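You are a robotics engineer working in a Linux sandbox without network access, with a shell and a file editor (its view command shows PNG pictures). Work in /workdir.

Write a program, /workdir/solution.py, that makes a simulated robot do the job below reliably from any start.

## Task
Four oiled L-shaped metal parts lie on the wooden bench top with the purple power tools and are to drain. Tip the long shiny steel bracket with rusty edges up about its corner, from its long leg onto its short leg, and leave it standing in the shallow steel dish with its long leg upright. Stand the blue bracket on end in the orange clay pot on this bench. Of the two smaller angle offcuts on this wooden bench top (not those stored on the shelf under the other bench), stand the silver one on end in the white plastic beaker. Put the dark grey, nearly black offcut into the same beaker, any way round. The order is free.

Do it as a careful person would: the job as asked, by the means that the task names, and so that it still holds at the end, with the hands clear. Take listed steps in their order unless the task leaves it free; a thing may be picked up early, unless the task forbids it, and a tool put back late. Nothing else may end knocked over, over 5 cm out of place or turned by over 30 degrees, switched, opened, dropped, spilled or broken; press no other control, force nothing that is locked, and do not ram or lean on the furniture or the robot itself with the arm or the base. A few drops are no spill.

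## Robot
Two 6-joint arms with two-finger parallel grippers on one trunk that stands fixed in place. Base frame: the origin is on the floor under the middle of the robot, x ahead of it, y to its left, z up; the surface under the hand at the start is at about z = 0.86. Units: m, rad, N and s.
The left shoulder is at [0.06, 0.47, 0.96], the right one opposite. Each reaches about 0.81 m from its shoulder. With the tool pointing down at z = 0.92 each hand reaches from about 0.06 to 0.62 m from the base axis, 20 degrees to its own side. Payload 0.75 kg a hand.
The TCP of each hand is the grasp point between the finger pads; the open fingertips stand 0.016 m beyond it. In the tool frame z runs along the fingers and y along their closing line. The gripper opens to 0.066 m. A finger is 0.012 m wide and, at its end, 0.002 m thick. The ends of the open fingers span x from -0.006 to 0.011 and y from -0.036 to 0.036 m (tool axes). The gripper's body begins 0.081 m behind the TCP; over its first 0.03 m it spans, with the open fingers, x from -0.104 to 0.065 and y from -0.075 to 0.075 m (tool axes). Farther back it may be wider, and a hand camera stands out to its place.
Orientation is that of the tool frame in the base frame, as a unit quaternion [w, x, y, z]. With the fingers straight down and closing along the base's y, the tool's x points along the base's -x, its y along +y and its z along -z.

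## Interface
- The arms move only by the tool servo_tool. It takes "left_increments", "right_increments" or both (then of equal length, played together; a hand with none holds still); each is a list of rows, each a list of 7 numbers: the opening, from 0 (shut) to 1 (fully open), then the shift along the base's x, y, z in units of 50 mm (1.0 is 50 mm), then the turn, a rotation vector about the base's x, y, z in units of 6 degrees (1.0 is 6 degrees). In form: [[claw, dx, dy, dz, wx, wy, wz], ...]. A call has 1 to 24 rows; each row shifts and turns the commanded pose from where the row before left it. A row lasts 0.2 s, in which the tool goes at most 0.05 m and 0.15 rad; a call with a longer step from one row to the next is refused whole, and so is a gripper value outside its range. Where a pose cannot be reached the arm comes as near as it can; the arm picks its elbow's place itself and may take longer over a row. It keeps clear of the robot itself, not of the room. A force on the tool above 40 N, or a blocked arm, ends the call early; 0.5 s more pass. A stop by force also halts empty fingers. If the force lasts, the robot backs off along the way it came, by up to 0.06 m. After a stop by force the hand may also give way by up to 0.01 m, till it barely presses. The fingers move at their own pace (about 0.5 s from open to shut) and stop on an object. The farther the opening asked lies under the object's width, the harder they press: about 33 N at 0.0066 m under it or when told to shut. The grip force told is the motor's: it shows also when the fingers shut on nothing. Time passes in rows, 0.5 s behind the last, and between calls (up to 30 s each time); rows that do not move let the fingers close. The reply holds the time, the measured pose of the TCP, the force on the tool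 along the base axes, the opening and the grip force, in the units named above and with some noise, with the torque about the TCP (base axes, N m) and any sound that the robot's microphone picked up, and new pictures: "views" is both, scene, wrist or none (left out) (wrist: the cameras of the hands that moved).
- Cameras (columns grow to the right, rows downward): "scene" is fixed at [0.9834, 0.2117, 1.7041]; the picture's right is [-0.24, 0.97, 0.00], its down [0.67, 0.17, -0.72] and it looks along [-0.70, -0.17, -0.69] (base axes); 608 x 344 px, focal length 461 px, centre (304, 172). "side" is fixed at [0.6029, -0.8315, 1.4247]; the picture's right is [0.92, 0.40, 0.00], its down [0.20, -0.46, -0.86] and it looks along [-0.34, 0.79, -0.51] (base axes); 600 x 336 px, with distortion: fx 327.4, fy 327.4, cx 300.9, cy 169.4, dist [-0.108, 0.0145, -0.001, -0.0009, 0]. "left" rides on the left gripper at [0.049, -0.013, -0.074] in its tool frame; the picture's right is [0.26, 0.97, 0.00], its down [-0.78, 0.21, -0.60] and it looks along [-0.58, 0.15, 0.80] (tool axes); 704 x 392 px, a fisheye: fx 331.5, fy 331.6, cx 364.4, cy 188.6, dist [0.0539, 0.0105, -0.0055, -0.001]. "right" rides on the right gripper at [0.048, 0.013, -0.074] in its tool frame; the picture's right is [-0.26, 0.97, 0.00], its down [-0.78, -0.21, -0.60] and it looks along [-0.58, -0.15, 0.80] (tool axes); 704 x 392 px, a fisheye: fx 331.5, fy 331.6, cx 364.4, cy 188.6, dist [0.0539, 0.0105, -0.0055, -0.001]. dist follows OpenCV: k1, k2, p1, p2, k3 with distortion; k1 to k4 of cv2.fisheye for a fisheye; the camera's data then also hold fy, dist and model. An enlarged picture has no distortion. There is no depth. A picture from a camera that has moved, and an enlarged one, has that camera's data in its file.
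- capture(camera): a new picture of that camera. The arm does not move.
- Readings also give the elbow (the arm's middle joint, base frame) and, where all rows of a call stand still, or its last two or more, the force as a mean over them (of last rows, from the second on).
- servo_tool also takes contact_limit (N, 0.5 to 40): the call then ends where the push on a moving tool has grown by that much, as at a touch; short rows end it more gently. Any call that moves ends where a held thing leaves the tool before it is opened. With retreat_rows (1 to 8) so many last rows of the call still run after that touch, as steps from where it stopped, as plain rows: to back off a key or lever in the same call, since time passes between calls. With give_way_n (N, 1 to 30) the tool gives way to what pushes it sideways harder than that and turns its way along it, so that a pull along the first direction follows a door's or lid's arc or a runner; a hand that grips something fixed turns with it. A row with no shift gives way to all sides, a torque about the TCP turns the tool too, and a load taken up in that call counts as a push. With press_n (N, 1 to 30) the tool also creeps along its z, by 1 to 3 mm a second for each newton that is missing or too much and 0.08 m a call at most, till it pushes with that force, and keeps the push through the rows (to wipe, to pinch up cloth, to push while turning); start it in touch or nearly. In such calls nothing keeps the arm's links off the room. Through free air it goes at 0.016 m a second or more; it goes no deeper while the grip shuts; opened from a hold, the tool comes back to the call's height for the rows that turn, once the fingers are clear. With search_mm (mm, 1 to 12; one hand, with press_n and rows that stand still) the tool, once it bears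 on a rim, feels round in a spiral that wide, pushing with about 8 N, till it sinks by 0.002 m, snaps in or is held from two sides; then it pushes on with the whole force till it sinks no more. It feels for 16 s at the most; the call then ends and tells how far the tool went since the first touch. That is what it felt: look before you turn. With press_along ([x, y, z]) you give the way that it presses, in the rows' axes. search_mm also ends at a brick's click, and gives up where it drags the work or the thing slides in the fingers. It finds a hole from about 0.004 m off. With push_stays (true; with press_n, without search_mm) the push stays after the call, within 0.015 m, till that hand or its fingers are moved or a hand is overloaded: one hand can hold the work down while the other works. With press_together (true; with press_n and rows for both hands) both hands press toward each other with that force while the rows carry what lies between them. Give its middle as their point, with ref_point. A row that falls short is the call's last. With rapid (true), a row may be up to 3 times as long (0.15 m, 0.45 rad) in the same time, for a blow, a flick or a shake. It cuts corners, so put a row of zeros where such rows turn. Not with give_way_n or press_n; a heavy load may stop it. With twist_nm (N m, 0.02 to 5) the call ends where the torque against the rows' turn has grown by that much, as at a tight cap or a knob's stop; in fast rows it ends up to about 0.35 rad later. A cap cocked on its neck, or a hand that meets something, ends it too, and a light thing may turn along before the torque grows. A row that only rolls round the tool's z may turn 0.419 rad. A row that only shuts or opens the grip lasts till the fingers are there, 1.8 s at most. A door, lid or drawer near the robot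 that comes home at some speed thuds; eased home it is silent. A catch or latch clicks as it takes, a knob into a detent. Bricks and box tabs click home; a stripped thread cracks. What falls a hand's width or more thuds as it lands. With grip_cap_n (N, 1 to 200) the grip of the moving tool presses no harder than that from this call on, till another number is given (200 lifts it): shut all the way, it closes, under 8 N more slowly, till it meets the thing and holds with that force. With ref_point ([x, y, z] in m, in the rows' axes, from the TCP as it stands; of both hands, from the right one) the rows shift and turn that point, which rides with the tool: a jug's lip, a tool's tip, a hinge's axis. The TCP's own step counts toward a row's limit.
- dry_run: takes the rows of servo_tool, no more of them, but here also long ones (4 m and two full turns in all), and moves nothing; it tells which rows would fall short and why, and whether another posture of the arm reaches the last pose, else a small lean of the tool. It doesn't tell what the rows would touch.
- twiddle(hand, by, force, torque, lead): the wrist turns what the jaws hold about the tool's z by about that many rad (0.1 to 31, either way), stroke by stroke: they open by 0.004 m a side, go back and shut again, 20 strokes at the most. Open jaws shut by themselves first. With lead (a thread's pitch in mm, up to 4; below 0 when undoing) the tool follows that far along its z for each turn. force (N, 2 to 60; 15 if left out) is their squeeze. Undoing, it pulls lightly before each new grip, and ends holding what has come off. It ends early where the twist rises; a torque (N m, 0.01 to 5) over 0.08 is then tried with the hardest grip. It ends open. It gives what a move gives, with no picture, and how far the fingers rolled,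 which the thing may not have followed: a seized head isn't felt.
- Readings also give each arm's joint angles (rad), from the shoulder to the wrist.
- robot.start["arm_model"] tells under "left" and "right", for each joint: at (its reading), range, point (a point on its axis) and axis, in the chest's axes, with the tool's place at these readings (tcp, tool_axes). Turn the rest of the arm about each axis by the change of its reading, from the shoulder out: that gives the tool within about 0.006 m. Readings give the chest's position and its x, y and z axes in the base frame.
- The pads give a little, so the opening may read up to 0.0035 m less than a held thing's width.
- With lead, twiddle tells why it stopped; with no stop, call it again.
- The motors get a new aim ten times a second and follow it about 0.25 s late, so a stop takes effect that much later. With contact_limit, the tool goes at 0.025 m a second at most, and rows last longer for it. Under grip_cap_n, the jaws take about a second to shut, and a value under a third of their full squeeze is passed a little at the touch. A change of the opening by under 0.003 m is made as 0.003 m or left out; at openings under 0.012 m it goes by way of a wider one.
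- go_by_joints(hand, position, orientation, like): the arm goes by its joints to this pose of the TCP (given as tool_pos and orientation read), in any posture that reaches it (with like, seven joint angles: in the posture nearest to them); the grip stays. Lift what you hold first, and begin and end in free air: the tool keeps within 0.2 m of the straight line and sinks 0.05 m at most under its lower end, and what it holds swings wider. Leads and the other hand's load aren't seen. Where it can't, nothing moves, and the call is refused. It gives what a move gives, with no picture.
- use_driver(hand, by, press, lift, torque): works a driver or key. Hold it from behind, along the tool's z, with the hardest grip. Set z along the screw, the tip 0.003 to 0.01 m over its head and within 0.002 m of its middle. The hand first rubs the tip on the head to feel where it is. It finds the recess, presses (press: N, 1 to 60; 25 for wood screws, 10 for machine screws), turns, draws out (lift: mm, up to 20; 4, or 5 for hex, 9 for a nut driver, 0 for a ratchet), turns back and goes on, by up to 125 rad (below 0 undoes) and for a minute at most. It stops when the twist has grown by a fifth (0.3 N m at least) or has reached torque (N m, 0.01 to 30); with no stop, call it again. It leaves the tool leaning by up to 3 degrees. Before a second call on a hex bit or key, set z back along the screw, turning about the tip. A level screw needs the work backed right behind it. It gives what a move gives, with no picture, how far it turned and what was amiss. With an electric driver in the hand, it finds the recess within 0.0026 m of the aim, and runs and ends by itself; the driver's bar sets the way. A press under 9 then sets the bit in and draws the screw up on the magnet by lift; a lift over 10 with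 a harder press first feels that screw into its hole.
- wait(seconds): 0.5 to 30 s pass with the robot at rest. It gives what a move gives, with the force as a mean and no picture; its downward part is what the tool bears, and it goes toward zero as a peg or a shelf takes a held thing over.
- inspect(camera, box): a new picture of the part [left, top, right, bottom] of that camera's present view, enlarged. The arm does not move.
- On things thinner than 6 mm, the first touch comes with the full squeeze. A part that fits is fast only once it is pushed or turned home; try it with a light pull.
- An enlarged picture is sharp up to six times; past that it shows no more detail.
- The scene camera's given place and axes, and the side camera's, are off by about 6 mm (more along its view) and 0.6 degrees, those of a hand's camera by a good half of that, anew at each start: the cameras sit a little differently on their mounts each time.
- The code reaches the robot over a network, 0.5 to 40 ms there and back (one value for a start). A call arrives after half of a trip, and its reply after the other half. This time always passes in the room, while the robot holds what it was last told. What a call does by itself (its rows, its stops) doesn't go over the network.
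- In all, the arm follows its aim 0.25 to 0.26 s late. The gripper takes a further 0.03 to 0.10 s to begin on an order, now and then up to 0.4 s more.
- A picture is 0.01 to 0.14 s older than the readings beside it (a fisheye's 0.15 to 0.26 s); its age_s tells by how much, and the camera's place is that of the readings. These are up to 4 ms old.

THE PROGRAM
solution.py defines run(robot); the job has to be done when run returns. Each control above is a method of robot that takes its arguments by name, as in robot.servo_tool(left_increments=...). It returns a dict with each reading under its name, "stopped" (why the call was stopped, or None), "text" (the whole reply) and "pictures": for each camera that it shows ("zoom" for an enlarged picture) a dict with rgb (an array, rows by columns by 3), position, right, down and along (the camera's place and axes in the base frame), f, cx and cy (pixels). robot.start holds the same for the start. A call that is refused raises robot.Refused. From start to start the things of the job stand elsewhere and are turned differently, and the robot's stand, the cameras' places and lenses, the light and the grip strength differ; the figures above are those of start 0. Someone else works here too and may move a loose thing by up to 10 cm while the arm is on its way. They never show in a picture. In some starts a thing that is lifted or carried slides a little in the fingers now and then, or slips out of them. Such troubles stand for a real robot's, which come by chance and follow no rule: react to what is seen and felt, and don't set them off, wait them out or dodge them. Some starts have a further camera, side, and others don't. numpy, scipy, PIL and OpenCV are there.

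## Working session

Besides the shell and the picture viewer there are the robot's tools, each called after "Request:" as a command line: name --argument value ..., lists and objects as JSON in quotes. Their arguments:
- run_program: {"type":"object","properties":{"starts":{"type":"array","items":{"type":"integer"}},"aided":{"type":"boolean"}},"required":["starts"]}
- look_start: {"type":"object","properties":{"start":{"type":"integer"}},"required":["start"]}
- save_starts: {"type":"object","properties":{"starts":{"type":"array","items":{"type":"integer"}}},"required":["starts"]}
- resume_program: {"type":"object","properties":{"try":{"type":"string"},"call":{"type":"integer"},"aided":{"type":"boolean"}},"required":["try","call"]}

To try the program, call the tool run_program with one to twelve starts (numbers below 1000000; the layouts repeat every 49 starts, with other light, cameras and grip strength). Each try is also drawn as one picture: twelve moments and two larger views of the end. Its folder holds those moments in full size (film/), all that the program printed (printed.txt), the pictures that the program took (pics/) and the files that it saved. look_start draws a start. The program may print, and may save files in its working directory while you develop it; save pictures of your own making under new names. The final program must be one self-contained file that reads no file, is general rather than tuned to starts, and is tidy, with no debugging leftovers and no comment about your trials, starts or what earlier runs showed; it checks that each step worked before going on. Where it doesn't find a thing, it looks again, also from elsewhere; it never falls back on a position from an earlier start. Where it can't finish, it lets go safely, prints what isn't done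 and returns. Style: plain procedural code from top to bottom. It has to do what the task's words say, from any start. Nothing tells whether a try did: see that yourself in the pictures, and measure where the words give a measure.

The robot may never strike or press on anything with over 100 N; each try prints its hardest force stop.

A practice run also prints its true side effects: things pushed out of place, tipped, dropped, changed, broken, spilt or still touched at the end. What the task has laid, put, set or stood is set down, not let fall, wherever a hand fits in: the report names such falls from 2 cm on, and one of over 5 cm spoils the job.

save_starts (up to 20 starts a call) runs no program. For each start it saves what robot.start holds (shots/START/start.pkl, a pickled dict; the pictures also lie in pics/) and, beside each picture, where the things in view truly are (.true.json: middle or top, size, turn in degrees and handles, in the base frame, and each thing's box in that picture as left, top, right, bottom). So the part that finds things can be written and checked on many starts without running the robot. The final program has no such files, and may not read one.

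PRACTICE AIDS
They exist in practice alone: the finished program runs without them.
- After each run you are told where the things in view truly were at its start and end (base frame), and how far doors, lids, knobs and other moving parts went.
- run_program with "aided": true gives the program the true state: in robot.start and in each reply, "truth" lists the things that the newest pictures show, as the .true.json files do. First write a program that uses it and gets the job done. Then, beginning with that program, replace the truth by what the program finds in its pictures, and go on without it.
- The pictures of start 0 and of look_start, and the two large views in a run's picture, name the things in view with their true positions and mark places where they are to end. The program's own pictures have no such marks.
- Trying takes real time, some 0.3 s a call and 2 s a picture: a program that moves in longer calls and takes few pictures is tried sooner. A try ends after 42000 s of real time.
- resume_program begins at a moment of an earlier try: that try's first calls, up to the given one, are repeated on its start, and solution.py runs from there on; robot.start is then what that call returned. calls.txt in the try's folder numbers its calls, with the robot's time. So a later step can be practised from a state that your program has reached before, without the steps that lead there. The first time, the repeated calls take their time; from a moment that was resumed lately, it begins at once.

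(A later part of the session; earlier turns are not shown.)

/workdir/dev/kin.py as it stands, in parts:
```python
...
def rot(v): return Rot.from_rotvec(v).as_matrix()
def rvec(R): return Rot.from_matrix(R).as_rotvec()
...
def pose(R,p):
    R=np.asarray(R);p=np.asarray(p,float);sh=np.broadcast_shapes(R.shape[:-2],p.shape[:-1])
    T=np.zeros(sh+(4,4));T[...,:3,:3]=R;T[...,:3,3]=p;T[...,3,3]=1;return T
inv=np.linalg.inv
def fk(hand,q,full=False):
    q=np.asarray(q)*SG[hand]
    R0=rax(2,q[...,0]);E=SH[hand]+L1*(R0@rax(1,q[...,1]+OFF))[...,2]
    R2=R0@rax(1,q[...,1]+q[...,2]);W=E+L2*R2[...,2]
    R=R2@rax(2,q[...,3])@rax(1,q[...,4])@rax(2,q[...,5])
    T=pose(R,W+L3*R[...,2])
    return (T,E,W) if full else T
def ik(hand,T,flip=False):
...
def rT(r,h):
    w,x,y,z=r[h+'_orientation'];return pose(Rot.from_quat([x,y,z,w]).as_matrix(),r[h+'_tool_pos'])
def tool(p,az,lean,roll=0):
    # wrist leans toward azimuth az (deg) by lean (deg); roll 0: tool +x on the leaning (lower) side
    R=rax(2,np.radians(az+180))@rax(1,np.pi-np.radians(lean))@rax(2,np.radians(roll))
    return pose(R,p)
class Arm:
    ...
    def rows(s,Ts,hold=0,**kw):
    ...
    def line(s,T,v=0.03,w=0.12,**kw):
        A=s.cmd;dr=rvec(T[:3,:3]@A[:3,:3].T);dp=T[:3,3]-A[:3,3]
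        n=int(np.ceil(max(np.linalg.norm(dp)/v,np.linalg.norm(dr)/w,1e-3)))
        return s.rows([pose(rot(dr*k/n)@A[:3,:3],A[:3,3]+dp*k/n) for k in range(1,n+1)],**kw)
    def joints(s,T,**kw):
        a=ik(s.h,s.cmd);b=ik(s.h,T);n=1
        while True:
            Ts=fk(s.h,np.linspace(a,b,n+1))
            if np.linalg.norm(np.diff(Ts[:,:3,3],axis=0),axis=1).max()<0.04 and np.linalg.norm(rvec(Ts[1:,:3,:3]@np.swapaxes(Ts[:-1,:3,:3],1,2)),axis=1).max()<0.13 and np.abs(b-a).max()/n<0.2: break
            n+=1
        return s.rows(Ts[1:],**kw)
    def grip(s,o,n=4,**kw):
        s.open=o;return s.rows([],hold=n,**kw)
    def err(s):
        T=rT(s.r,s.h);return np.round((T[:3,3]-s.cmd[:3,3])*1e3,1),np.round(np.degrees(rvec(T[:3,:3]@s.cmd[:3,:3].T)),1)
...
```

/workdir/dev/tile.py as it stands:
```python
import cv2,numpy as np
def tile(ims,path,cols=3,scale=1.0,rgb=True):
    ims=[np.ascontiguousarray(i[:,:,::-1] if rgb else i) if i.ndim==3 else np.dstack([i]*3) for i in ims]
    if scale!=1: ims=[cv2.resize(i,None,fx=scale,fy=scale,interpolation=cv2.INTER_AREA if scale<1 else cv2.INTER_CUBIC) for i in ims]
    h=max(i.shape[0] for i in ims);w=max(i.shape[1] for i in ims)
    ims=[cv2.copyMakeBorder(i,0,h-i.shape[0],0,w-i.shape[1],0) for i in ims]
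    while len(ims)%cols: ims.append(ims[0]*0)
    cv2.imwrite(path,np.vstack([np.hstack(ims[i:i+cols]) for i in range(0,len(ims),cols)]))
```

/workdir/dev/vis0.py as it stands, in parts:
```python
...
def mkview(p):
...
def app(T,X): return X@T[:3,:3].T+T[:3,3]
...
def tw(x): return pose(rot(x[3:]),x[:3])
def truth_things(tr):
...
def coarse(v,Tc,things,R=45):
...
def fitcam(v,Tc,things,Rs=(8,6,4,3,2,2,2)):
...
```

```bash
cd /workdir/dev; cat > t4.py <<'E'
from vis0 import *;import pickle
from scipy.optimize import least_squares
np.set_printoptions(linewidth=200,suppress=True)
out=pickle.load(open('err.pkl','rb'))
def jac(h,q):
    T=fk(h,q);J=[]
    for e in np.eye(6):
        T2=fk(h,q+1e-6*e);J.append(np.r_[(T2-T)[:3,3],rvec(T2[:3,:3]@T[:3,:3].T)]/1e-6)
    return np.array(J).T
D=np.pi/180
for (st,h),L in out.items():
    L=[l for l in L if l['ok']>0.55]
    print(st,h)
    for mode in ['joint','joint+base','joint+tool','rotonly+shift','joint+base+play']:
        def res(x,raw=False):
            r=[]
            for l in L:
                q=ik(h,l['Tr']);dq=x[:6]*D
                if 'play' in mode: dq=dq+np.sign(ik(h,l['cmd'])-q)*x[15]*D
                T=fk(h,q+dq)
                if mode.startswith('rotonly'): T[:3,3]=l['Tr'][:3,3]
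                if 'base' in mode or 'shift' in mode: T[:3,3]+=x[12:15]*1e-3
                if 'tool' in mode: T[:3,3]+=T[:3,:3]@x[12:15]*1e-3
                Tc=T@inv(l['Tr'])@l['Tcr']@tw(np.r_[x[6:9]*1e-3,x[9:12]*D])
                E=inv(l['Tc'])@Tc;e=np.r_[E[:3,3],rvec(E[:3,:3])]
                C=l['C']*16+np.diag([0.001]*3+[0.1*D]*3)**2
                r.append(e/np.r_[[1e-3]*3,[D]*3] if raw else np.linalg.solve(np.linalg.cholesky(C),e))
            if raw: return np.array(r)
            return np.r_[np.concatenate(r),x[:6]/10,x[6:9]/3,x[9:12]/0.4,x[12:15]/30,x[15]]
        s=least_squares(res,np.zeros(16),loss='soft_l1',f_scale=2);r=res(s.x,True)
        print('  %-16s'%mode,int(s.cost),s.x.round(1),(1.5*np.median(abs(r[:,:3]))).round(2),(1.5*np.median(abs(r[:,3:]))).round(2))
E
python3 t4.py
```

```text
0 left
  joint            35 [ 0.6 -0.1  0.3 -2.2  0.4  1.9 -1.6 -1.  -1.7  0.2 -0.1 -0.1  0.   0.   0.   0. ] 2.33 0.35
  joint+base       29 [ 0.7 -0.6  0.5 -2.2  0.6  2.2 -2.1  0.4 -3.4  0.2 -0.1 -0.1  3.8 -1.1 -5.4  0. ] 2.13 0.32
  joint+tool       34 [ 0.6 -0.1  0.3 -2.2  0.4  1.9 -0.   0.  -0.   0.2 -0.1 -0.1  1.5 -2.2 -0.9  0. ] 2.31 0.36
  rotonly+shift    40 [ 1.1 -0.1 -0.1 -2.4  0.5  2.4 -1.5 -1.5 -1.4  0.1 -0.2 -0.1  0.4  3.8 -3.8  0. ] 2.46 0.34
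  joint+base+play  29 [ 0.7 -0.6  0.5 -2.2  0.6  2.2 -2.1  0.4 -3.3  0.2 -0.1 -0.1  3.8 -1.  -5.3 -0. ] 2.18 0.31
0 right
  joint            24 [ 0.5 -0.   0.  -0.4 -1.3  1.3 -0.4  1.7  2.8  0.1 -0.  -0.   0.   0.   0.   0. ] 3.23 0.58
  joint+base       20 [ 0.1  0.1 -0.4 -0.6 -1.3  0.9 -0.9  1.1  3.3  0.1 -0.1 -0.  -5.2  1.  -1.5  0. ] 2.88 0.41
  joint+tool       23 [ 0.5 -0.1  0.  -0.5 -1.3  1.3  0.   0.   0.   0.2 -0.  -0.  -3.1 -1.3  1.3  0. ] 3.42 0.56
  rotonly+shift    22 [ 0.3 -0.2 -0.2 -0.7 -1.3  1.  -0.8  2.4  0.6  0.1 -0.  -0.  -0.6  4.7 -1.7  0. ] 3.21 0.41
  joint+base+play  19 [ 0.1  0.1 -0.4 -0.6 -1.2  0.9 -1.   1.1  3.3  0.1 -0.  -0.  -4.9  1.  -1.4  0.1] 2.83 0.44
3 left
  joint            26 [ 0.   0.3 -0.2 -1.3  1.3  0.7 -1.2  0.8  1.6  0.2  0.4  0.3  0.   0.   0.   0. ] 3.13 0.26
  joint+base       17 [ 0.4 -0.4  0.7 -1.3  1.3  1.1 -1.5  0.7  0.3  0.1  0.3  0.3  6.7 -0.2 -0.6  0. ] 3.19 0.31
  joint+tool       26 [ 0.   0.3 -0.2 -1.3  1.3  0.7  0.  -0.   0.   0.2  0.4  0.3 -2.  -0.9  0.9  0. ] 3.04 0.26
  rotonly+shift    24 [ 0.3  0.2  0.2 -1.4  1.5  1.  -0.4 -1.3  1.3 -0.1  0.3  0.2  2.   2.6 -1.5  0. ] 2.25 0.33
  joint+base+play  17 [ 0.4 -0.4  0.7 -1.3  1.3  1.1 -1.5  0.7  0.3  0.1  0.3  0.3  6.8 -0.2 -0.6  0. ] 3.2 0.31
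3 right
  joint            14 [-0.7 -0.1  0.3  2.2 -0.9  0.9 -3.2 -0.   2.4  0.1  0.1  0.1  0.   0.   0.   0. ] 2.94 0.31
  joint+base       12 [-0.8 -0.  -0.1  2.2 -0.8  0.9 -2.9  0.2  3.4  0.2  0.   0.1 -2.5 -0.7 -1.8  0. ] 2.22 0.32
  joint+tool       13 [-0.7 -0.1  0.3  2.2 -0.8  1.  -0.   0.   0.1  0.1  0.1  0.1 -0.6 -3.7  2.1  0. ] 2.8 0.3
  rotonly+shift    19 [-0.9 -0.1 -0.1  2.4 -0.9  0.8 -1.3  0.3  2.8  0.2 -0.1 -0.  -0.1  0.1  0.1  0. ] 2.79 0.32
  joint+base+play  11 [-0.8 -0.  -0.1  2.2 -0.8  0.9 -3.   0.1  3.5  0.2  0.   0.1 -2.5 -0.8 -1.7  0. ] 2.3 0.31
6 left
  joint            25 [ 1.2 -0.7  0.5 -2.1 -1.1 -0.9  2.8  2.1  5.3  0.3 -0.2 -0.2  0.   0.   0.   0. ] 2.22 0.33
  joint+base       18 [ 0.5 -0.4 -0.5 -2.  -0.5 -1.5  4.   3.3  3.8  0.3 -0.1 -0.2 -5.  -3.3 -4.6  0. ] 1.48 0.21
  joint+tool       23 [ 1.2 -0.7  0.5 -2.1 -1.  -0.9  0.   0.   0.1  0.3 -0.2 -0.1 -4.1  4.2  3.4  0. ] 2.25 0.32
  rotonly+shift    27 [ 0.8 -0.4 -0.4 -2.2 -0.6 -1.3  4.2  4.6  1.2  0.3 -0.2 -0.2 -2.3 -2.2 -2.7  0. ] 2.0 0.18
  joint+base+play  18 [ 0.5 -0.4 -0.5 -2.  -0.5 -1.5  4.   3.3  3.7  0.3 -0.1 -0.2 -5.  -3.3 -4.6  0. ] 1.49 0.21
6 right
  joint            14 [-0.3 -0.2  0.3  0.2  0.9 -2.7 -0.   1.9 -0.6 -0.   0.2  0.1  0.   0.   0.   0. ] 3.12 0.33
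  joint+base       13 [-0.4  0.   0.2  0.1  0.9 -2.8  0.   1.6 -0.7 -0.1  0.2  0.1 -1.   0.9  1.6  0. ] 3.18 0.28
  joint+tool       13 [-0.3 -0.2  0.3  0.2  0.9 -2.7  0.   0.  -0.  -0.   0.2  0.2 -1.2 -0.4 -1.8  0. ] 3.18 0.31
  rotonly+shift    17 [-0.3  0.2  0.2  0.1  1.  -2.8  0.7  0.5  1.6 -0.1  0.2  0.1 -0.1 -3.4  2.   0. ] 3.95 0.36
  joint+base+play  13 [-0.4  0.1  0.2  0.1  0.9 -2.8  0.   1.6 -0.7 -0.1  0.2  0.1 -1.   0.9  1.7  0. ] 3.17 0.28
7 left
  joint            40 [-1.1 -1.4  1.4  4.1 -2.   3.6  4.6  2.9 -9.   0.2  0.1 -0.   0.   0.   0.   0. ] 2.89 0.37
  joint+base       23 [-0.8 -0.9  0.1  3.9 -1.7  3.9  2.4  3.1 -8.5  0.2  0.2  0.1 -2.6  5.6 -5.5  0. ] 2.67 0.28
  joint+tool       35 [-1.1 -1.3  1.3  4.  -2.1  3.7  0.   0.  -0.1  0.2  0.   0.   4.4  3.9 -9.6  0. ] 3.09 0.44
  rotonly+shift    47 [-1.6 -0.4 -0.4  4.6 -1.6  3.1  0.3  5.3 -7.6  0.4  0.3  0.2 -6.   0.6  1.9  0. ] 4.17 0.36
  joint+base+play  23 [-0.8 -0.9  0.1  3.9 -1.7  3.9  2.4  3.1 -8.5  0.2  0.2  0.1 -2.6  5.6 -5.5  0. ] 2.67 0.28
7 right
  joint            32 [ 0.3 -1.2  1.5  0.9 -3.7  1.3 -2.3 -2.3 -0.5 -0.2  0.   0.   0.   0.   0.   0. ] 5.12 0.56
  joint+base       13 [ -0.2  -0.3  -0.    1.   -3.7   0.9  -1.8   1.4   1.6   0.1  -0.1  -0.1 -11.8  -2.8  -3.7   0. ] 4.08 0.4
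  joint+tool       31 [ 0.3 -1.2  1.5  0.9 -3.7  1.4 -0.  -0.  -0.  -0.2  0.1  0.   3.1 -2.1  1.4  0. ] 5.54 0.52
  rotonly+shift    22 [-0.  -0.  -0.   1.1 -4.5  0.9 -1.5  3.2  1.   0.3 -0.2 -0.1 -5.3  3.3  0.3  0. ] 5.54 0.65
  joint+base+play  13 [ -0.2  -0.3  -0.    0.9  -3.6   1.   -1.7   1.3   1.7   0.1  -0.1  -0.1 -11.7  -3.   -3.6   0. ] 4.19 0.42
```

```bash
cd /workdir
cat > dev/ex.py <<'E'
from vis0 import *
import pickle
np.set_printoptions(linewidth=200,suppress=True)
def tt(r,name,near=None):
    c=[t for t in r.get('truth',[]) if t['name']==name]
    if near is not None: c.sort(key=lambda t:np.linalg.norm(np.array(t['centre'][:2])-near[:2]))
    return (c[0]['centre'],c[0]['yaw'],c[0]['tilt'],c[0]['foot_top_z']) if c else None
def say(a,tag,name=None,near=None):
    r=a.r;h=a.h
    print(tag,'t',r['t'],'pos',r[h+'_tool_pos'],'err',*a.err(),'F',r.get(h+'_mean force',r[h+'_wrist_force']),'w',r[h+'_width'],r[h+'_finger_force'],tt(r,name,near) if name else '',[ (k,v) for k,v in r.items() if 'sound' in k or 'heard' in k])
def about(p,axis,ang):
    R=rot(np.array(axis)*ang);return pose(R,p-R@p)
def up(T,d): T=T.copy();T[2,3]+=d;return T
def bestroll(h,T):
    return T
def correction(a,th):
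    h=a.h;v=mkview(a.r['pictures'][h])
    v['mask']=cv2.dilate(cv2.morphologyEx((v['rgb'].mean(2)<70).astype(np.uint8),cv2.MORPH_OPEN,np.ones((25,25))),np.ones((9,9))).astype(np.float32)
    Tc,q,e,C=fitcam(v,coarse(v,v['T'],th),th)
    Tr=rT(a.r,h);E=inv(Tr)@Tc@inv(v['T'])@Tr
    print('corr',q,np.round(E[:3,3]*1e3,1),np.round(np.degrees(rvec(E[:3,:3])),1));return E
def zoom(robot,cam,X,size=0.12):
    p=robot.start['pictures'][cam];d=np.array(X)-p['position'];u=p['cx']+p['f']*(d@p['right'])/(d@p['along']);v=p['cy']+p['f']*(d@p['down'])/(d@p['along']);w=size*p['f']/(d@p['along'])
    H,W=p['rgb'].shape[:2]
    return robot.inspect(camera=cam,box=[int(max(0,u-1.5*w)),int(max(0,v-w)),int(min(W,u+1.5*w)),int(min(H,v+w))])
E
cat > solution.py <<'E'
import sys; sys.path.insert(0,'/workdir/dev')
from ex import *
N='gate bracket'
def run(robot):
    th=truth_things(robot.start['truth']);a=Arm(robot,'right');P=th['steel']
    az=np.degrees(np.arctan2(P[1,0],P[0,0]))
    G=tool(app(P,np.array([0.125,0,0.018])),az,40)
    print(ik('right',G))
    a.joints(up(G,0.12));a.line(up(G,0.04),hold=2,views='wrist');say(a,'pre',N)
    E=inv(correction(a,th))
    a.line(up(G,0.006)@E,v=0.01,hold=3,views='wrist');say(a,'near',N)
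    for k in range(6):
        a.line(up(a.cmd,-0.003),hold=2);say(a,'down')
    a.line(up(a.cmd,0.006),hold=2);say(a,'up')
    a.grip(0,views='both');say(a,'shut',N);zoom(robot,'side',G[:3,3])
    C=a.cmd.copy()
    a.line(up(C,0.02),v=0.005,hold=2,views='both');say(a,'lift',N)
    a.line(up(C,0.06),v=0.01,hold=2,views='both');say(a,'lift',N);zoom(robot,'side',G[:3,3])
    a.line(up(C,0.003),v=0.01,hold=2,views='both');say(a,'back',N);C=a.cmd.copy()
    for k in range(3):
        a.rows([about(P[:3,3],-P[:3,1],np.radians(30*k+d))@C for d in np.arange(3,31,3)],hold=2,views='both');say(a,'tip',N);zoom(robot,'side',P[:3,3]+[0,0,0.08])
    C=a.cmd.copy()
    a.line(up(C,0.06),v=0.01,hold=2,views='both');say(a,'lift',N);zoom(robot,'side',P[:3,3]+[0,0,0.12])
    a.line(up(C,-0.003),v=0.005,hold=2,views='both');say(a,'down',N)
    for cap in (10,4,1):
        a.grip(0,grip_cap_n=cap,views='both');say(a,'cap',N)
    a.grip(0.7,grip_cap_n=200,views='both');say(a,'open',N)
    a.grip(1,views='both');say(a,'open',N)
    a.line(a.cmd@pose(np.eye(3),[0,0,-0.08]),v=0.01,hold=2,views='both');say(a,'away',N)
    print('\n'*3000)
E
```

```text
(no output)
```

Request:
run_program --starts '[0]' --aided true

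```text
start 0: the program ran to its end; ended at 48 s after 31 calls; force stops 1, the hardest at 40 N; side effects: none; picture: runs/007_start0/film.png
truly, at the start (base frame, m): gate bracket middle [0.346, -0.38, 0.885], turned 78.0 degrees; steel parts dish middle [0.459, -0.357, 0.876], turned -86.0 degrees; powder coated bracket middle [0.464, -0.126, 0.882], turned -109.0 degrees; clay pot middle [0.488, 0.111, 0.906], turned 108.0 degrees; angle offcut middle [0.268, -0.074, 0.875], turned -91.0 degrees; plastic beaker middle [0.338, 0.101, 0.93], turned 102.0 degrees; angle offcut middle [0.384, -0.136, 0.875], turned -99.0 degrees; driver drill chuck middle [0.565, -0.236, 1.036], turned to 0.0 degrees (shut 0.0, open 360.0); heat gun trigger middle [0.6, -0.44, 0.992], slid to -0.0 (shut 0.0, open 0.007); heat gun middle [0.605, -0.441, 0.99], turned -10.0 degrees; spare trimmer guard middle [0.558, 0.52, 0.873], turned -90.0 degrees; driver drill trigger middle [0.66, -0.27, 0.994], slid to -0.0 (shut 0.0, open 0.007); driver drill direction slider middle [0.679, -0.274, 1.01], slid to 0.0 (shut 0.0, open 0.006); driver drill middle [0.662, -0.271, 0.987], turned -20.0 degrees; right batten screw middle [0.565, -0.15, 0.884], slid to 0.02 (shut 0.0, open 0.02); sponge middle [0.565, 0.33, 0.878]
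truly, at the end (base frame, m): gate bracket middle [0.369, -0.263, 0.94], turned 79.0 degrees; steel parts dish middle [0.459, -0.357, 0.876], turned -86.0 degrees; powder coated bracket middle [0.464, -0.126, 0.882], turned -109.0 degrees; clay pot middle [0.488, 0.111, 0.906], turned 108.0 degrees; angle offcut middle [0.268, -0.074, 0.875], turned -91.0 degrees; plastic beaker middle [0.338, 0.101, 0.93], turned 102.0 degrees; angle offcut middle [0.384, -0.136, 0.875], turned -99.0 degrees; driver drill chuck middle [0.565, -0.236, 1.036], turned to 0.0 degrees (shut 0.0, open 360.0); right batten screw middle [0.565, -0.15, 0.884], slid to 0.02 (shut 0.0, open 0.02); middle batten screw middle [0.565, -0.08, 0.904], slid to 0.0 (shut 0.0, open 0.02); driver drill trigger middle [0.66, -0.27, 0.994], slid to -0.0 (shut 0.0, open 0.007); bits drawer middle [0.435, -0.2, 0.728], slid to 0.0 (shut 0.0, open 0.35); pack G release button middle [0.643, -0.264, 0.881], slid to -0.0 (shut 0.0, open 0.003); driver drill middle [0.662, -0.271, 0.987], turned -20.0 degrees; heat gun trigger middle [0.6, -0.44, 0.992], slid to -0.0 (shut 0.0, open 0.007); driver drill direction slider middle [0.679, -0.274, 1.01], slid to 0.0 (shut 0.0, open 0.006)
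truly, parts that move: driver drill chuck turns from 0 (shut) to 360 (open) degrees: 0 at the start, 0 to 0 on the way, 0 at the end; heat gun trigger slides from 0 (shut) to 7 (open) mm: -0 at the start, -0 to -0 on the way, -0 at the end; driver drill trigger slides from 0 (shut) to 7 (open) mm: -0 at the start, -0 to -0 on the way, -0 at the end; driver drill direction slider slides from 0 (shut) to 6 (open) mm: 0 at the start, 0 to 0 on the way, 0 at the end; right batten screw slides from 0 (shut) to 20 (open) mm: 20 at the start, 20 to 20 on the way, 20 at the end; pack H release button slides from 0 (shut) to 3 (open) mm: -0 at the start, -0 to -0 on the way, -0 at the end; bits drawer slides from 0 (shut) to 350 (open) mm: 0 at the start, 0 to 0 on the way, 0 at the end; pack G release button slides from 0 (shut) to 3 (open) mm: -0 at the start, -0 to -0 on the way, -0 at the end
```

```bash
cd /workdir; cat > dev/show.py <<'E'
import sys,glob,cv2;sys.path.insert(0,'/workdir/dev')
from tile import *
d=sorted(glob.glob('/workdir/runs/*'))[-1] if sys.argv[1]=='last' else glob.glob('/workdir/runs/'+sys.argv[1])[-1]
fs=sorted(glob.glob(d+'/pics/*'+sys.argv[2]+'.png'));fs=eval('fs['+sys.argv[3]+']');print([f.split('/')[-1][:-4] for f in fs])
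tile([cv2.imread(f) for f in fs],'/workdir/dev/'+(sys.argv[6] if len(sys.argv)>6 else 'm1')+'.png',int(sys.argv[4]),float(sys.argv[5]),False)
E
d=$(ls -d runs/* | tail -1); grep -v '^$' $d/printed.txt; python3 dev/show.py last zoom :6 3 0.8;  python3 dev/show.py last right 1:13 4 0.6 m2
```

```text
[-0.30845999  0.02385714  2.40736157  0.86265362  1.00117497 -2.26181693]
pre t 5.3 pos [0.3353, -0.4255, 0.9235] err [-1.3 -1.5  5.5] [0.6 0.3 0.6] F [1.89, -1.07, 5.88] w 0.066 0.1 ([0.346, -0.38, 0.885], 78.0, 0, [0.86, 0.91]) []
corr 0.5440251572327044 [-1.6  0.3  0.1] [0.5 2.1 1. ]
near t 7.7 pos [0.3338, -0.4268, 0.8881] err [-2.9 -1.4  5.1] [0.8 0.3 0.7] F [2.72, -1.03, 6.85] w 0.066 0.1 ([0.346, -0.38, 0.885], 78.0, 0, [0.86, 0.91]) []
down t 8.9 pos [0.3344, -0.427, 0.8846] err [-2.3 -1.6  4.6] [0.7 0.1 0.6] F [2.35, -1.23, 6.96] w 0.066 0.1  []
down t 10.0 pos [0.3343, -0.4271, 0.882] err [-2.4 -1.7  5. ] [0.9 0.2 0.6] F [2.24, -1.46, 8.25] w 0.066 0.1  []
down t 11.2 pos [0.3345, -0.4274, 0.8819] err [-2.2 -2.   7.9] [1.  0.2 0.3] F [-4.03, -4.03, 17.49] w 0.066 0.1  []
down t 12.3 pos [0.3347, -0.4276, 0.8818] err [-2.  -2.2 10.8] [1.1 0.4 0.1] F [-7.37, -9.36, 29.71] w 0.066 0.1  []
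STOP stopped in row 3 (right hand): the force on the tool passed its limit at 40 N (the readings are from after the stop); the commanded pose is now the measured one
down t 13.3 pos [0.3345, -0.4276, 0.8821] err [0. 0. 0.] [0. 0. 0.] F [-11.01, -10.33, 36.44] w 0.0657 0.1  []
down t 14.5 pos [0.3345, -0.4276, 0.8821] err [0. 0. 3.] [0. 0. 0.] F [-2.99, 0.69, 5.17] w 0.066 0.0  []
up t 15.6 pos [0.3337, -0.4275, 0.882] err [-0.8  0.1 -3.1] [ 0.1  0.5 -0.1] F [-1.37, 1.67, -4.52] w 0.066 0.1  []
shut t 17.2 pos [0.3336, -0.4276, 0.882] err [-0.9  0.  -3.1] [ 0.1  0.6 -0.2] F [0.99, -0.47, -1.18] w 0.0396 32.7 ([0.341, -0.378, 0.885], 78.0, 0, [0.86, 0.91]) []
lift t 19.2 pos [0.3315, -0.4271, 0.8975] err [-3.   0.5 -7.6] [0.2 1.3 0.1] F [-1.07, 1.69, -13.85] w 0.0396 32.5 ([0.339, -0.375, 0.895], 79.0, 7, [0.86, 0.929]) []
lift t 21.1 pos [0.3328, -0.4279, 0.9367] err [-1.7 -0.3 -8.4] [ 0.1  1.5 -0. ] F [-0.15, 0.43, -13.43] w 0.0396 32.8 ([0.341, -0.374, 0.917], 79.0, 25, [0.86, 0.973]) []
back t 23.3 pos [0.3349, -0.4284, 0.891] err [ 0.4 -0.8  2.9] [-0.2 -0.4 -0.3] F [2.92, -1.64, 5.86] w 0.0396 32.6 ([0.343, -0.377, 0.89], 78.0, 4, [0.86, 0.92]) []
tip t 26.3 pos [0.3391, -0.3998, 0.9404] err [-1.9 -2.8 -8.4] [-0.4  1.3  0.3] F [-1.52, -1.06, -10.83] w 0.0396 32.3 ([0.349, -0.351, 0.92], 79.0, 28, [0.86, 0.98]) []
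tip t 29.3 pos [0.3528, -0.345, 0.9866] err [-0.2 -4.3  0.9] [-0.4  0.1  0.9] F [-12.03, -9.43, -0.59] w 0.0396 32.5 ([0.359, -0.311, 0.942], 78.0, 60, [0.86, 1.024]) []
tip t 32.3 pos [0.3682, -0.2772, 0.996] err [ 1.  -3.2  7. ] [-0.3  0.2  1.1] F [-12.0, -12.21, 8.64] w 0.0396 32.4 ([0.369, -0.268, 0.94], -119.0, 90, [0.86, 1.02]) []
lift t 34.5 pos [0.37, -0.273, 1.0349] err [  2.8   1.  -14.1] [-1.   1.7  0.9] F [-4.58, -5.46, -11.3] w 0.0396 33.0 ([0.369, -0.265, 0.979], -153.0, 91, [0.898, 1.06]) []
down t 38.1 pos [0.3684, -0.2742, 0.9956] err [ 1.2 -0.2  9.6] [-0.3 -0.1  1. ] F [10.36, 12.56, 21.78] w 0.0396 33.3 ([0.369, -0.264, 0.94], 79.0, 89, [0.86, 1.021]) []
cap t 39.5 pos [0.3688, -0.2731, 0.9937] err [1.6 0.9 7.7] [-0.1 -0.2  1. ] F [3.48, 5.35, 14.81] w 0.0399 10.7 ([0.369, -0.263, 0.94], 79.0, 90, [0.86, 1.02]) []
cap t 40.8 pos [0.3686, -0.2728, 0.9896] err [1.4 1.2 3.6] [-0.1  0.   1.1] F [2.72, 3.34, 8.54] w 0.0399 3.8 ([0.369, -0.263, 0.94], 76.0, 90, [0.86, 1.02]) []
cap t 42.2 pos [0.3684, -0.2725, 0.989] err [1.2 1.5 3. ] [-0.1  0.   1.1] F [0.24, -0.13, 6.3] w 0.0399 3.1 ([0.369, -0.263, 0.94], 77.0, 90, [0.86, 1.02]) []
open t 44.4 pos [0.3684, -0.2725, 0.9889] err [1.2 1.5 2.9] [-0.3  0.2  1. ] F [2.12, 1.81, 0.73] w 0.0459 0.0 ([0.369, -0.263, 0.94], 79.0, 90, [0.86, 1.02]) []
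open t 46.0 pos [0.3684, -0.2725, 0.9889] err [1.2 1.5 2.9] [-0.2  0.1  1. ] F [-2.48, -2.53, -0.94] w 0.066 0.1 ([0.369, -0.263, 0.94], 79.0, 90, [0.86, 1.02]) []
away t 47.9 pos [0.3772, -0.2382, 1.0203] err [ -3.4 -20.8 -20.6] [-0.5  0.3  0.8] F [-15.5, -17.4, -5.9] w 0.066 0.0 ([0.369, -0.263, 0.94], 79.0, 90, [0.86, 1.02]) []
['014_zoom', '017_zoom', '020_zoom', '022_zoom', '024_zoom', '026_zoom']
['002_right', '004_right', '013_right', '015_right', '016_right', '018_right', '019_right', '021_right', '023_right', '025_right', '027_right', '028_right']
```

View /workdir/dev/m1.png

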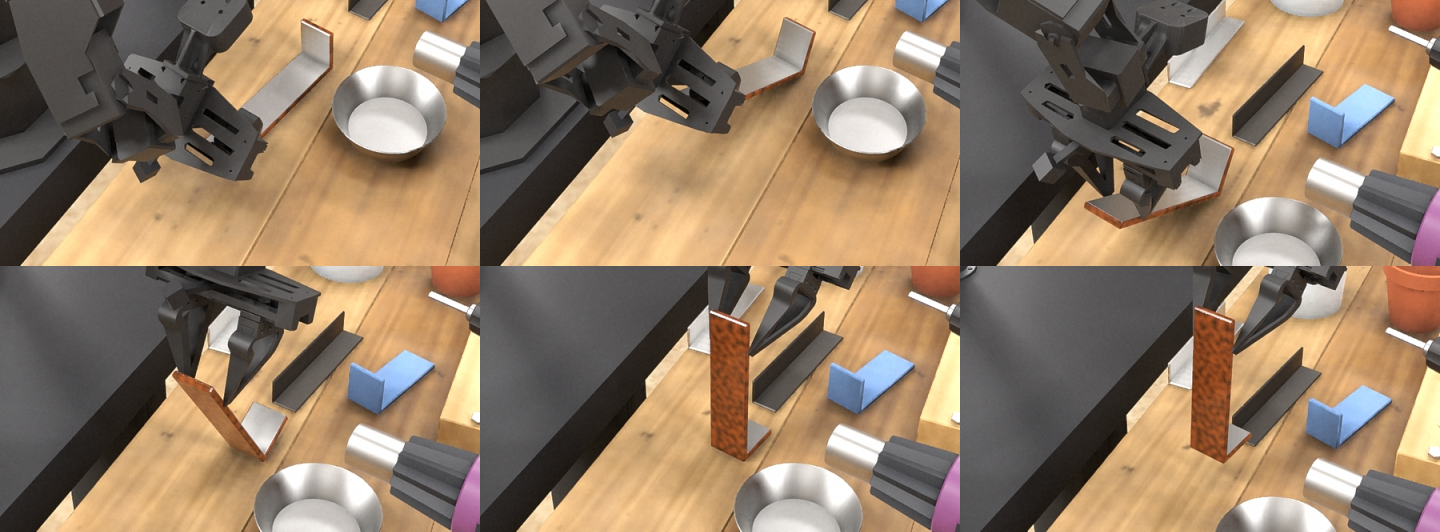

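View /workdir/dev/m2.png

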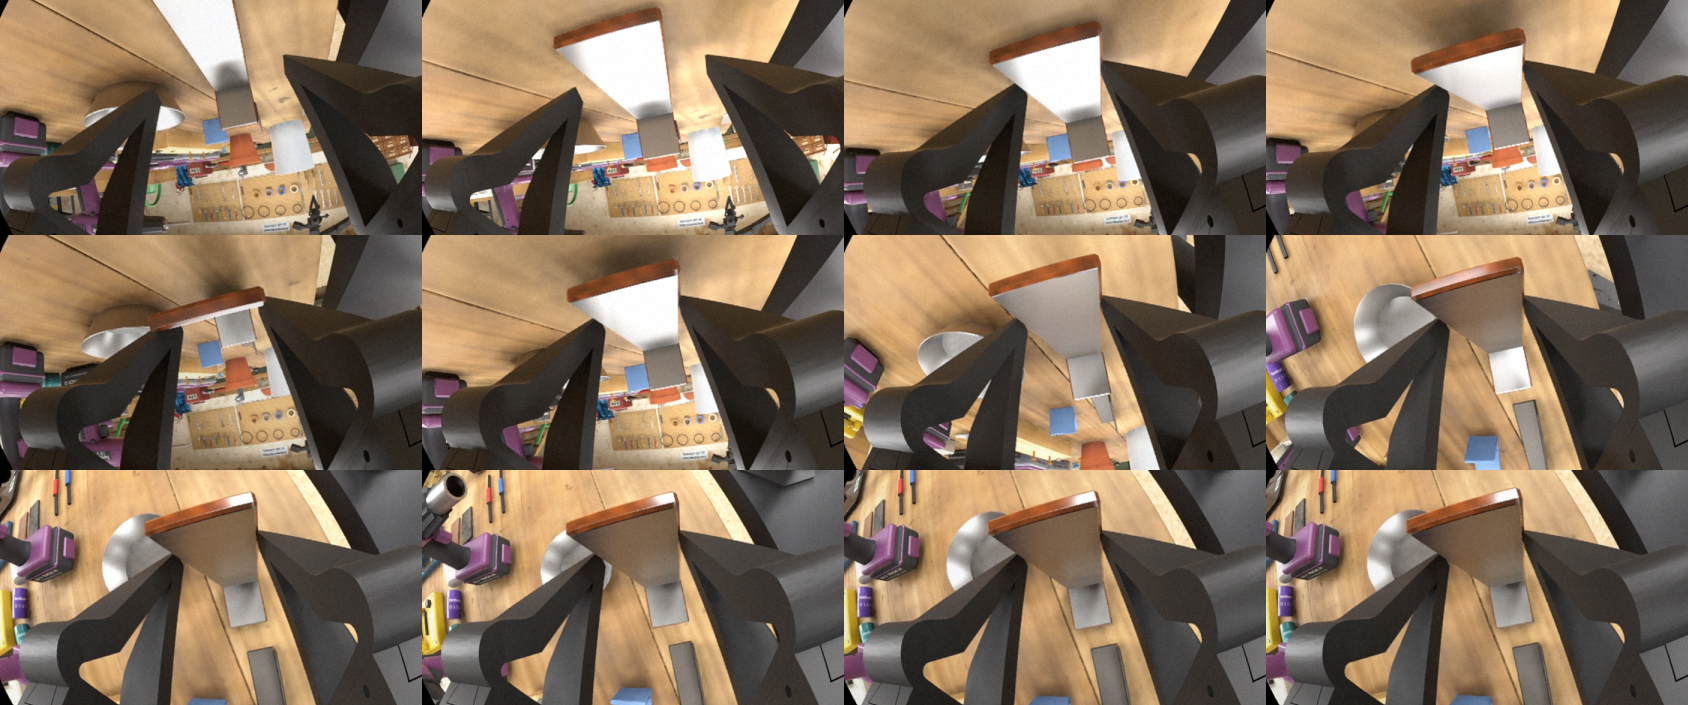

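```bash
cd /workdir
cat >> dev/ex.py <<'E'
def touch(a,step=0.002,n=14):
    for k in range(n):
        z=a.r[a.h+'_tool_pos'][2];a.line(up(a.cmd,-step),hold=1)
        if k>1 and z-a.r[a.h+'_tool_pos'][2]<0.0003 and a.r[a.h+'_tool_pos'][2]-a.cmd[2,3]>0.006: break
    say(a,'touch')
def choose(h,Ts,ref):
    best=None
    for T in Ts:
        q=ik(h,T);q2=ik(h,up(T,0.16))
        if not(np.all((q>LO+.1)&(q<HI-.1)) and np.all((q2>LO+.1)&(q2<HI-.1))) or min(q[4],q2[4])<0.3 or min(q[2],q2[2])<0.45: continue
        c=np.abs(q2-ref).sum()+3*max(0,q[2]-2.2)
        if best is None or c<best[0]: best=(c,T)
    return best[1]
E
cat > solution.py <<'E'
import sys; sys.path.insert(0,'/workdir/dev')
from ex import *
def run(robot):
    th=truth_things(robot.start['truth']);a=Arm(robot,'left');b=Arm(robot,'right')
    b.joints(tool([0.25,-0.5,1.2],180,0))
    for name,side in (('dark',1),('silver',-1),('blue',0)):
        P=th[name];N='angle offcut' if side else 'powder coated bracket'
        if side:
            s=np.sign(P[1,1]);ax=s*P[:3,1];G=tool(app(P,np.array([0.0015,s*0.062,0.025])),np.degrees(np.arctan2(ax[1],ax[0])),15);foot=app(P,np.array([0.011,-s*0.08,0.011]));goal=th['beaker'][:3,3]+[0,side*0.018,0.007]
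        elif P[1,0]<0:
            ax=-P[:3,0];G=tool(app(P,np.array([0.003,0,0.028])),np.degrees(np.arctan2(ax[1],ax[0])),15);foot=app(P,np.array([0.11,0,0.003]));goal=th['pot'][:3,3]+[0,0,0.008]
        else:
            ax=P[:3,0];G=tool(app(P,np.array([0.097,0,0.019])),np.degrees(np.arctan2(ax[1],ax[0])),25);foot=app(P,np.array([0,0,0.0225]));goal=th['pot'][:3,3]+[0,0,0.022]
        a.open=1;a.joints(up(G,0.16));a.line(up(G,0.05),hold=2,views='wrist');say(a,name)
        E=inv(correction(a,th));a.open=0.4 if side else 0.9
        a.line(up(G,-0.004 if side or P[1,0]<0 else 0.003)@E,v=0.01,hold=2)
        if not side and P[1,0]>0: touch(a);a.line(up(a.cmd,0.005))
        a.grip(0,views='both');say(a,'shut',N,G[:3,3])
        g=inv(P)@rT(a.r,'left')@inv(E);C=a.cmd.copy()
        F=pose(np.array([np.cross([0,0,1],ax),[0,0,1],ax]).T,foot);gf=inv(F)@P@g
        if not side and P[1,0]>0:
            tip=app(C,np.array([0,0,0.013]))
            for k in range(3):
                a.rows([pose(rot(-P[:3,1]*np.radians(0.3*(30*k+d)))@C[:3,:3],app(about(P[:3,3],-P[:3,1],np.radians(30*k+d)),tip))@pose(np.eye(3),[0,0,-0.013]) for d in np.arange(3,31,3)],hold=2,views='both');say(a,'tip',N,G[:3,3])
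            gf=inv(about(P[:3,3],-P[:3,1],np.pi/2)@F)@a.cmd@inv(E)
        else:
            a.line(up(C,0.05),v=0.01,hold=2,views='both');say(a,'lift',N,G[:3,3]);zoom(robot,'scene',G[:3,3])
        a.line(up(C,0.2),v=0.02,hold=2,views='both');say(a,'lift',N,G[:3,3])
        T=choose('left',[pose(rax(2,y),goal)@gf for y in np.arange(0,6.28,0.2)],ik('left',a.cmd))
        a.joints(up(T,0.16)@E,hold=2,views='both');say(a,'above',N,goal);zoom(robot,'scene',goal+[0,0,0.2],0.15)
        r=a.r;c=np.array(tt(r,N,goal)[0])-app(up(T,0.16)@inv(gf)@inv(F)@P,np.array([0.015,0,0.015] if side else [0.055,0,0.0225]));print('off',c.round(3));T[:2,3]-=c[:2]
        a.line(up(T,0.012)@E,v=0.015,hold=2,views='both');say(a,'in',N,goal)
        touch(a,0.003);a.grip(0,views='both');say(a,'down',N,goal);zoom(robot,'scene',goal+[0,0,0.1])
        a.grip(0,grip_cap_n=3,views='both');say(a,'cap',N,goal)
        a.grip(a.r['left_width']/0.066+0.1,grip_cap_n=200,views='both');say(a,'open',N,goal)
        a.grip(a.open+0.2,views='both');say(a,'open',N,goal)
        a.line(up(a.cmd@pose(np.eye(3),[0,0,-0.03]),0.05),v=0.01);a.line(up(a.cmd,0.08),hold=2,views='both');say(a,'away',N,goal);zoom(robot,'scene',goal+[0,0,0.1])
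        del th[name]
    print('\n'*3000)
E
```

```text
(no output)
```

Request:
run_program --starts '[6,7]' --aided true

```text
start 6: the program ran to its end; ended at 117 s after 83 calls; force stops 0; side effects: none; picture: runs/008_start6/film.png
truly, at the start (base frame, m): gate bracket middle [0.254, -0.143, 0.885], turned -131.0 degrees; steel parts dish middle [0.343, -0.358, 0.876], turned 66.0 degrees; powder coated bracket middle [0.402, 0.085, 0.882], turned 68.0 degrees; clay pot middle [0.432, 0.282, 0.906], turned 96.0 degrees; angle offcut middle [0.279, 0.072, 0.875], turned -98.0 degrees; plastic beaker middle [0.259, 0.25, 0.93], turned 157.0 degrees; angle offcut middle [0.335, 0.05, 0.875], turned -90.0 degrees; left batten screw middle [0.515, 0.14, 0.904], slid to 0.0 (shut 0.0, open 0.02); heat gun middle [0.555, -0.291, 0.99], turned -10.0 degrees; middle batten screw middle [0.515, 0.07, 0.904], slid to 0.0 (shut 0.0, open 0.02); glue gun trigger middle [0.58, -0.65, 0.992], slid to -0.0 (shut 0.0, open 0.007); driver drill chuck middle [0.515, -0.085, 1.036], turned to 0.0 degrees (shut 0.0, open 360.0); glue gun switch middle [0.62, -0.652, 1.077], turned to -25.0 degrees (shut -25.0, open 25.0); spliced cable piece middle [0.55, -0.48, 0.864], turned -87.0 degrees; glue gun middle [0.61, -0.647, 0.987], turned 5.0 degrees; spliced cable piece middle [0.59, -0.48, 0.864], turned -87.0 degrees
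truly, at the end (base frame, m): gate bracket middle [0.254, -0.143, 0.885], turned -131.0 degrees; steel parts dish middle [0.343, -0.358, 0.876], turned 66.0 degrees; powder coated bracket middle [0.419, 0.253, 0.904], turned -110.0 degrees; clay pot middle [0.432, 0.282, 0.906], turned 96.0 degrees; angle offcut middle [0.253, 0.237, 0.944], turned -139.0 degrees; plastic beaker middle [0.245, 0.249, 0.93], turned 136.0 degrees; angle offcut middle [0.255, 0.244, 0.943], turned -140.0 degrees; left batten screw middle [0.515, 0.14, 0.904], slid to 0.0 (shut 0.0, open 0.02); middle batten screw middle [0.515, 0.07, 0.904], slid to 0.0 (shut 0.0, open 0.02); pack F release button middle [0.636, 0.156, 0.889], slid to -0.0 (shut 0.0, open 0.003); garden battery pack middle [0.65, 0.25, 0.887], turned -98.0 degrees; sponge middle [0.515, 0.48, 0.878]; drill battery pack middle [0.65, 0.11, 0.885], turned -73.0 degrees; driver drill chuck middle [0.515, -0.085, 1.036], turned to 0.0 degrees (shut 0.0, open 360.0); garden battery pack middle [0.65, 0.41, 0.887], turned -79.0 degrees; spark plug middle [0.646, -0.009, 0.869], turned -20.0 degrees
truly, parts that move: left batten screw slides from 0 (shut) to 20 (open) mm: 0 at the start, 0 to 0 on the way, 0 at the end; middle batten screw slides from 0 (shut) to 20 (open) mm: 0 at the start, 0 to 0 on the way, 0 at the end; glue gun trigger slides from 0 (shut) to 7 (open) mm: -0 at the start, -0 to -0 on the way, -0 at the end; driver drill chuck turns from 0 (shut) to 360 (open) degrees: 0 at the start, 0 to 0 on the way, 0 at the end; glue gun switch turns from -25 (shut) to 25 (open) degrees: -25 at the start, -25 to -25 on the way, -25 at the end; pack F release button slides from 0 (shut) to 3 (open) mm: -0 at the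 start, -0 to -0 on the way, -0 at the end; bits drawer slides from 0 (shut) to 350 (open) mm: 0 at the start, 0 to 0 on the way, 0 at the end; driver drill trigger slides from 0 (shut) to 7 (open) mm: -0 at the start, -0 to -0 on the way, -0 at the end

start 7: the program crashed; ended at 92 s after 59 calls; force stops 1, the hardest at 40 N; side effects: rinse beaker tipped; rinse beaker was pushed out of place; powdered bracket is still touched; picture: runs/008_start7/film.png
truly, at the start (base frame, m): gate bracket middle [0.475, -0.133, 0.885], turned 31.0 degrees; steel parts dish middle [0.514, -0.312, 0.876], turned 91.0 degrees; powder coated bracket middle [0.582, 0.125, 0.882], turned -64.0 degrees; clay pot middle [0.59, 0.293, 0.906], turned 164.0 degrees; angle offcut middle [0.395, 0.095, 0.875], turned -88.0 degrees; plastic beaker middle [0.413, 0.346, 0.93], turned -161.0 degrees; angle offcut middle [0.499, 0.082, 0.875], turned -84.0 degrees
truly, at the end (base frame, m): gate bracket middle [0.475, -0.133, 0.885], turned 31.0 degrees; steel parts dish middle [0.514, -0.312, 0.876], turned 91.0 degrees; powder coated bracket middle [0.544, 0.181, 0.987], turned -63.0 degrees; clay pot middle [0.59, 0.293, 0.906], turned 164.0 degrees; angle offcut middle [0.404, 0.325, 0.941], turned -111.0 degrees; plastic beaker middle [0.456, 0.367, 0.913], turned -135.0 degrees; angle offcut middle [0.467, 0.345, 0.869], turned 135.0 degrees; left batten screw middle [0.665, 0.19, 0.904], slid to 0.0 (shut 0.0, open 0.02); middle batten screw middle [0.665, 0.12, 0.904], slid to 0.0 (shut 0.0, open 0.02); pack F release button middle [0.786, 0.206, 0.889], slid to -0.0 (shut 0.0, open 0.003); driver drill chuck middle [0.665, -0.035, 1.036],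 turned to 0.0 degrees (shut 0.0, open 360.0); drill battery pack middle [0.8, 0.16, 0.885], turned -73.0 degrees; garden battery pack middle [0.8, 0.3, 0.887], turned -98.0 degrees; pack C release button middle [0.809, 0.362, 0.889], slid to -0.0 (shut 0.0, open 0.003); bits drawer middle [0.535, 0.0, 0.728], slid to 0.0 (shut 0.0, open 0.35); spark plug middle [0.796, 0.041, 0.869], turned -20.0 degrees
truly, parts that move: middle batten screw slides from 0 (shut) to 20 (open) mm: 0 at the start, 0 to 0 on the way, 0 at the end; left batten screw slides from 0 (shut) to 20 (open) mm: 0 at the start, 0 to 0 on the way, 0 at the end; driver drill chuck turns from 0 (shut) to 360 (open) degrees: 0 at the start, 0 to 0 on the way, 0 at the end; pack F release button slides from 0 (shut) to 3 (open) mm: -0 at the start, -0 to -0 on the way, -0 at the end; bits drawer slides from 0 (shut) to 350 (open) mm: 0 at the start, 0 to 0 on the way, 0 at the end; driver drill trigger slides from 0 (shut) to 7 (open) mm: -0 at the start, -0 to -0 on the way, -0 at the end; pack G release button slides from 0 (shut) to 3 (open) mm: -0 at the start, -0 to -0 on the way, -0 at the end; right batten screw slides from 0 (shut) to 20 (open) mm: 20 at the start, 20 to 20 on the way, 20 at the end

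down t 62.5 pos [0.4018, 0.3195, 1.0076] err [-1.2  1.5  8.7] [-0.8 -1.4  0.2] F [-1.78, 0.73, 9.15] w 0.0021 32.7 ([0.404, 0.319, 0.942], -113.0, 80, [0.86, 1.023]) []
cap t 63.9 pos [0.402, 0.3194, 1.0072] err [-1.   1.4  8.3] [-0.7 -1.4  0.1] F [-4.01, 4.11, 8.13] w 0.0028 4.9 ([0.404, 0.319, 0.942], -114.0, 80, [0.86, 1.023]) []
open t 65.5 pos [0.4018, 0.3193, 1.0045] err [-1.2  1.3  5.6] [-1.1 -1.4  0.4] F [-0.18, -0.06, 5.31] w 0.0095 0.1 ([0.404, 0.325, 0.941], -111.0, 76, [0.86, 1.023]) []
open t 67.0 pos [0.4016, 0.3194, 1.004] err [-1.4  1.4  5.1] [-1.1 -1.4  0.4] F [-1.01, 1.03, 4.33] w 0.0225 0.1 ([0.404, 0.325, 0.941], -111.0, 76, [0.86, 1.023]) []
away t 70.5 pos [0.3966, 0.2868, 1.1229] err [  3.9  -3.7 -11.9] [0.9 0.4 0.3] F [2.23, -0.65, -7.45] w 0.0225 0.1 ([0.404, 0.325, 0.941], -111.0, 76, [0.86, 1.023]) []
blue t 76.5 pos [0.5618, 0.1643, 0.9319] err [-1.8  1.6  2.9] [-0.1  0.7  1.7] F [2.39, -1.96, 5.82] w 0.0659 0.0  []
corr 0.8690476190476191 [  1.3   2.8 -14.1] [ 1.  -3.4 -6.7]
touch t 81.8 pos [0.5632, 0.16, 0.8725] err [-0.7  3.9  9.3] [-0.4  0.4  2.3] F [-7.2, 5.2, 13.2] w 0.0582 0.0  []
shut t 84.1 pos [0.5632, 0.1608, 0.8725] err [-0.7  4.7  4.3] [-0.2  0.4  1.8] F [-1.43, 1.86, 7.61] w 0.0395 33.3 ([0.583, 0.125, 0.883], -63.0, 0, [0.86, 0.905]) []
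tip t 87.1 pos [0.5655, 0.1504, 0.9073] err [-3.4  4.7 -5. ] [0.4 1.1 1.6] F [-26.24, 15.8, -5.56] w 0.0393 32.2 ([0.583, 0.111, 0.9], -64.0, 20, [0.86, 0.941]) []
tip t 88.7 pos [0.5657, 0.1361, 0.9116] err [-17.3  19.2 -33.9] [-3.6  0.3  0.6] F [3.2, -3.2, 0.5] w 0.0393 32.6 ([0.591, 0.09, 0.921], -66.0, 33, [0.872, 0.97]) []
tip t 89.5 pos [0.5692, 0.1373, 0.9046] err [-33.3  60.5 -54.4] [-11.4  -4.    1.7] F [12.1, -7.2, -3.2] w 0.0396 32.6 ([0.587, 0.097, 0.903], -65.0, 24, [0.86, 0.946]) []
lift t 92.0 pos [0.5308, 0.2169, 1.0055] err [-33.1  60.8 -62.7] [-11.3  -1.7   2.1] F [10.95, -4.45, -4.9] w 0.0393 32.2 ([0.544, 0.181, 0.986], -63.0, 17, [0.947, 1.025]) []
Traceback (most recent call last):
  File "solution.py", line 29, in run
    T=choose('left',[pose(rax(2,y),goal)@gf for y in np.arange(0,6.28,0.2)],ik('left',a.cmd))
  File "/workdir/dev/ex.py", line 38, in choose
    return best[1]
           ~~~~^^^
TypeError: 'NoneType' object is not subscriptable
```

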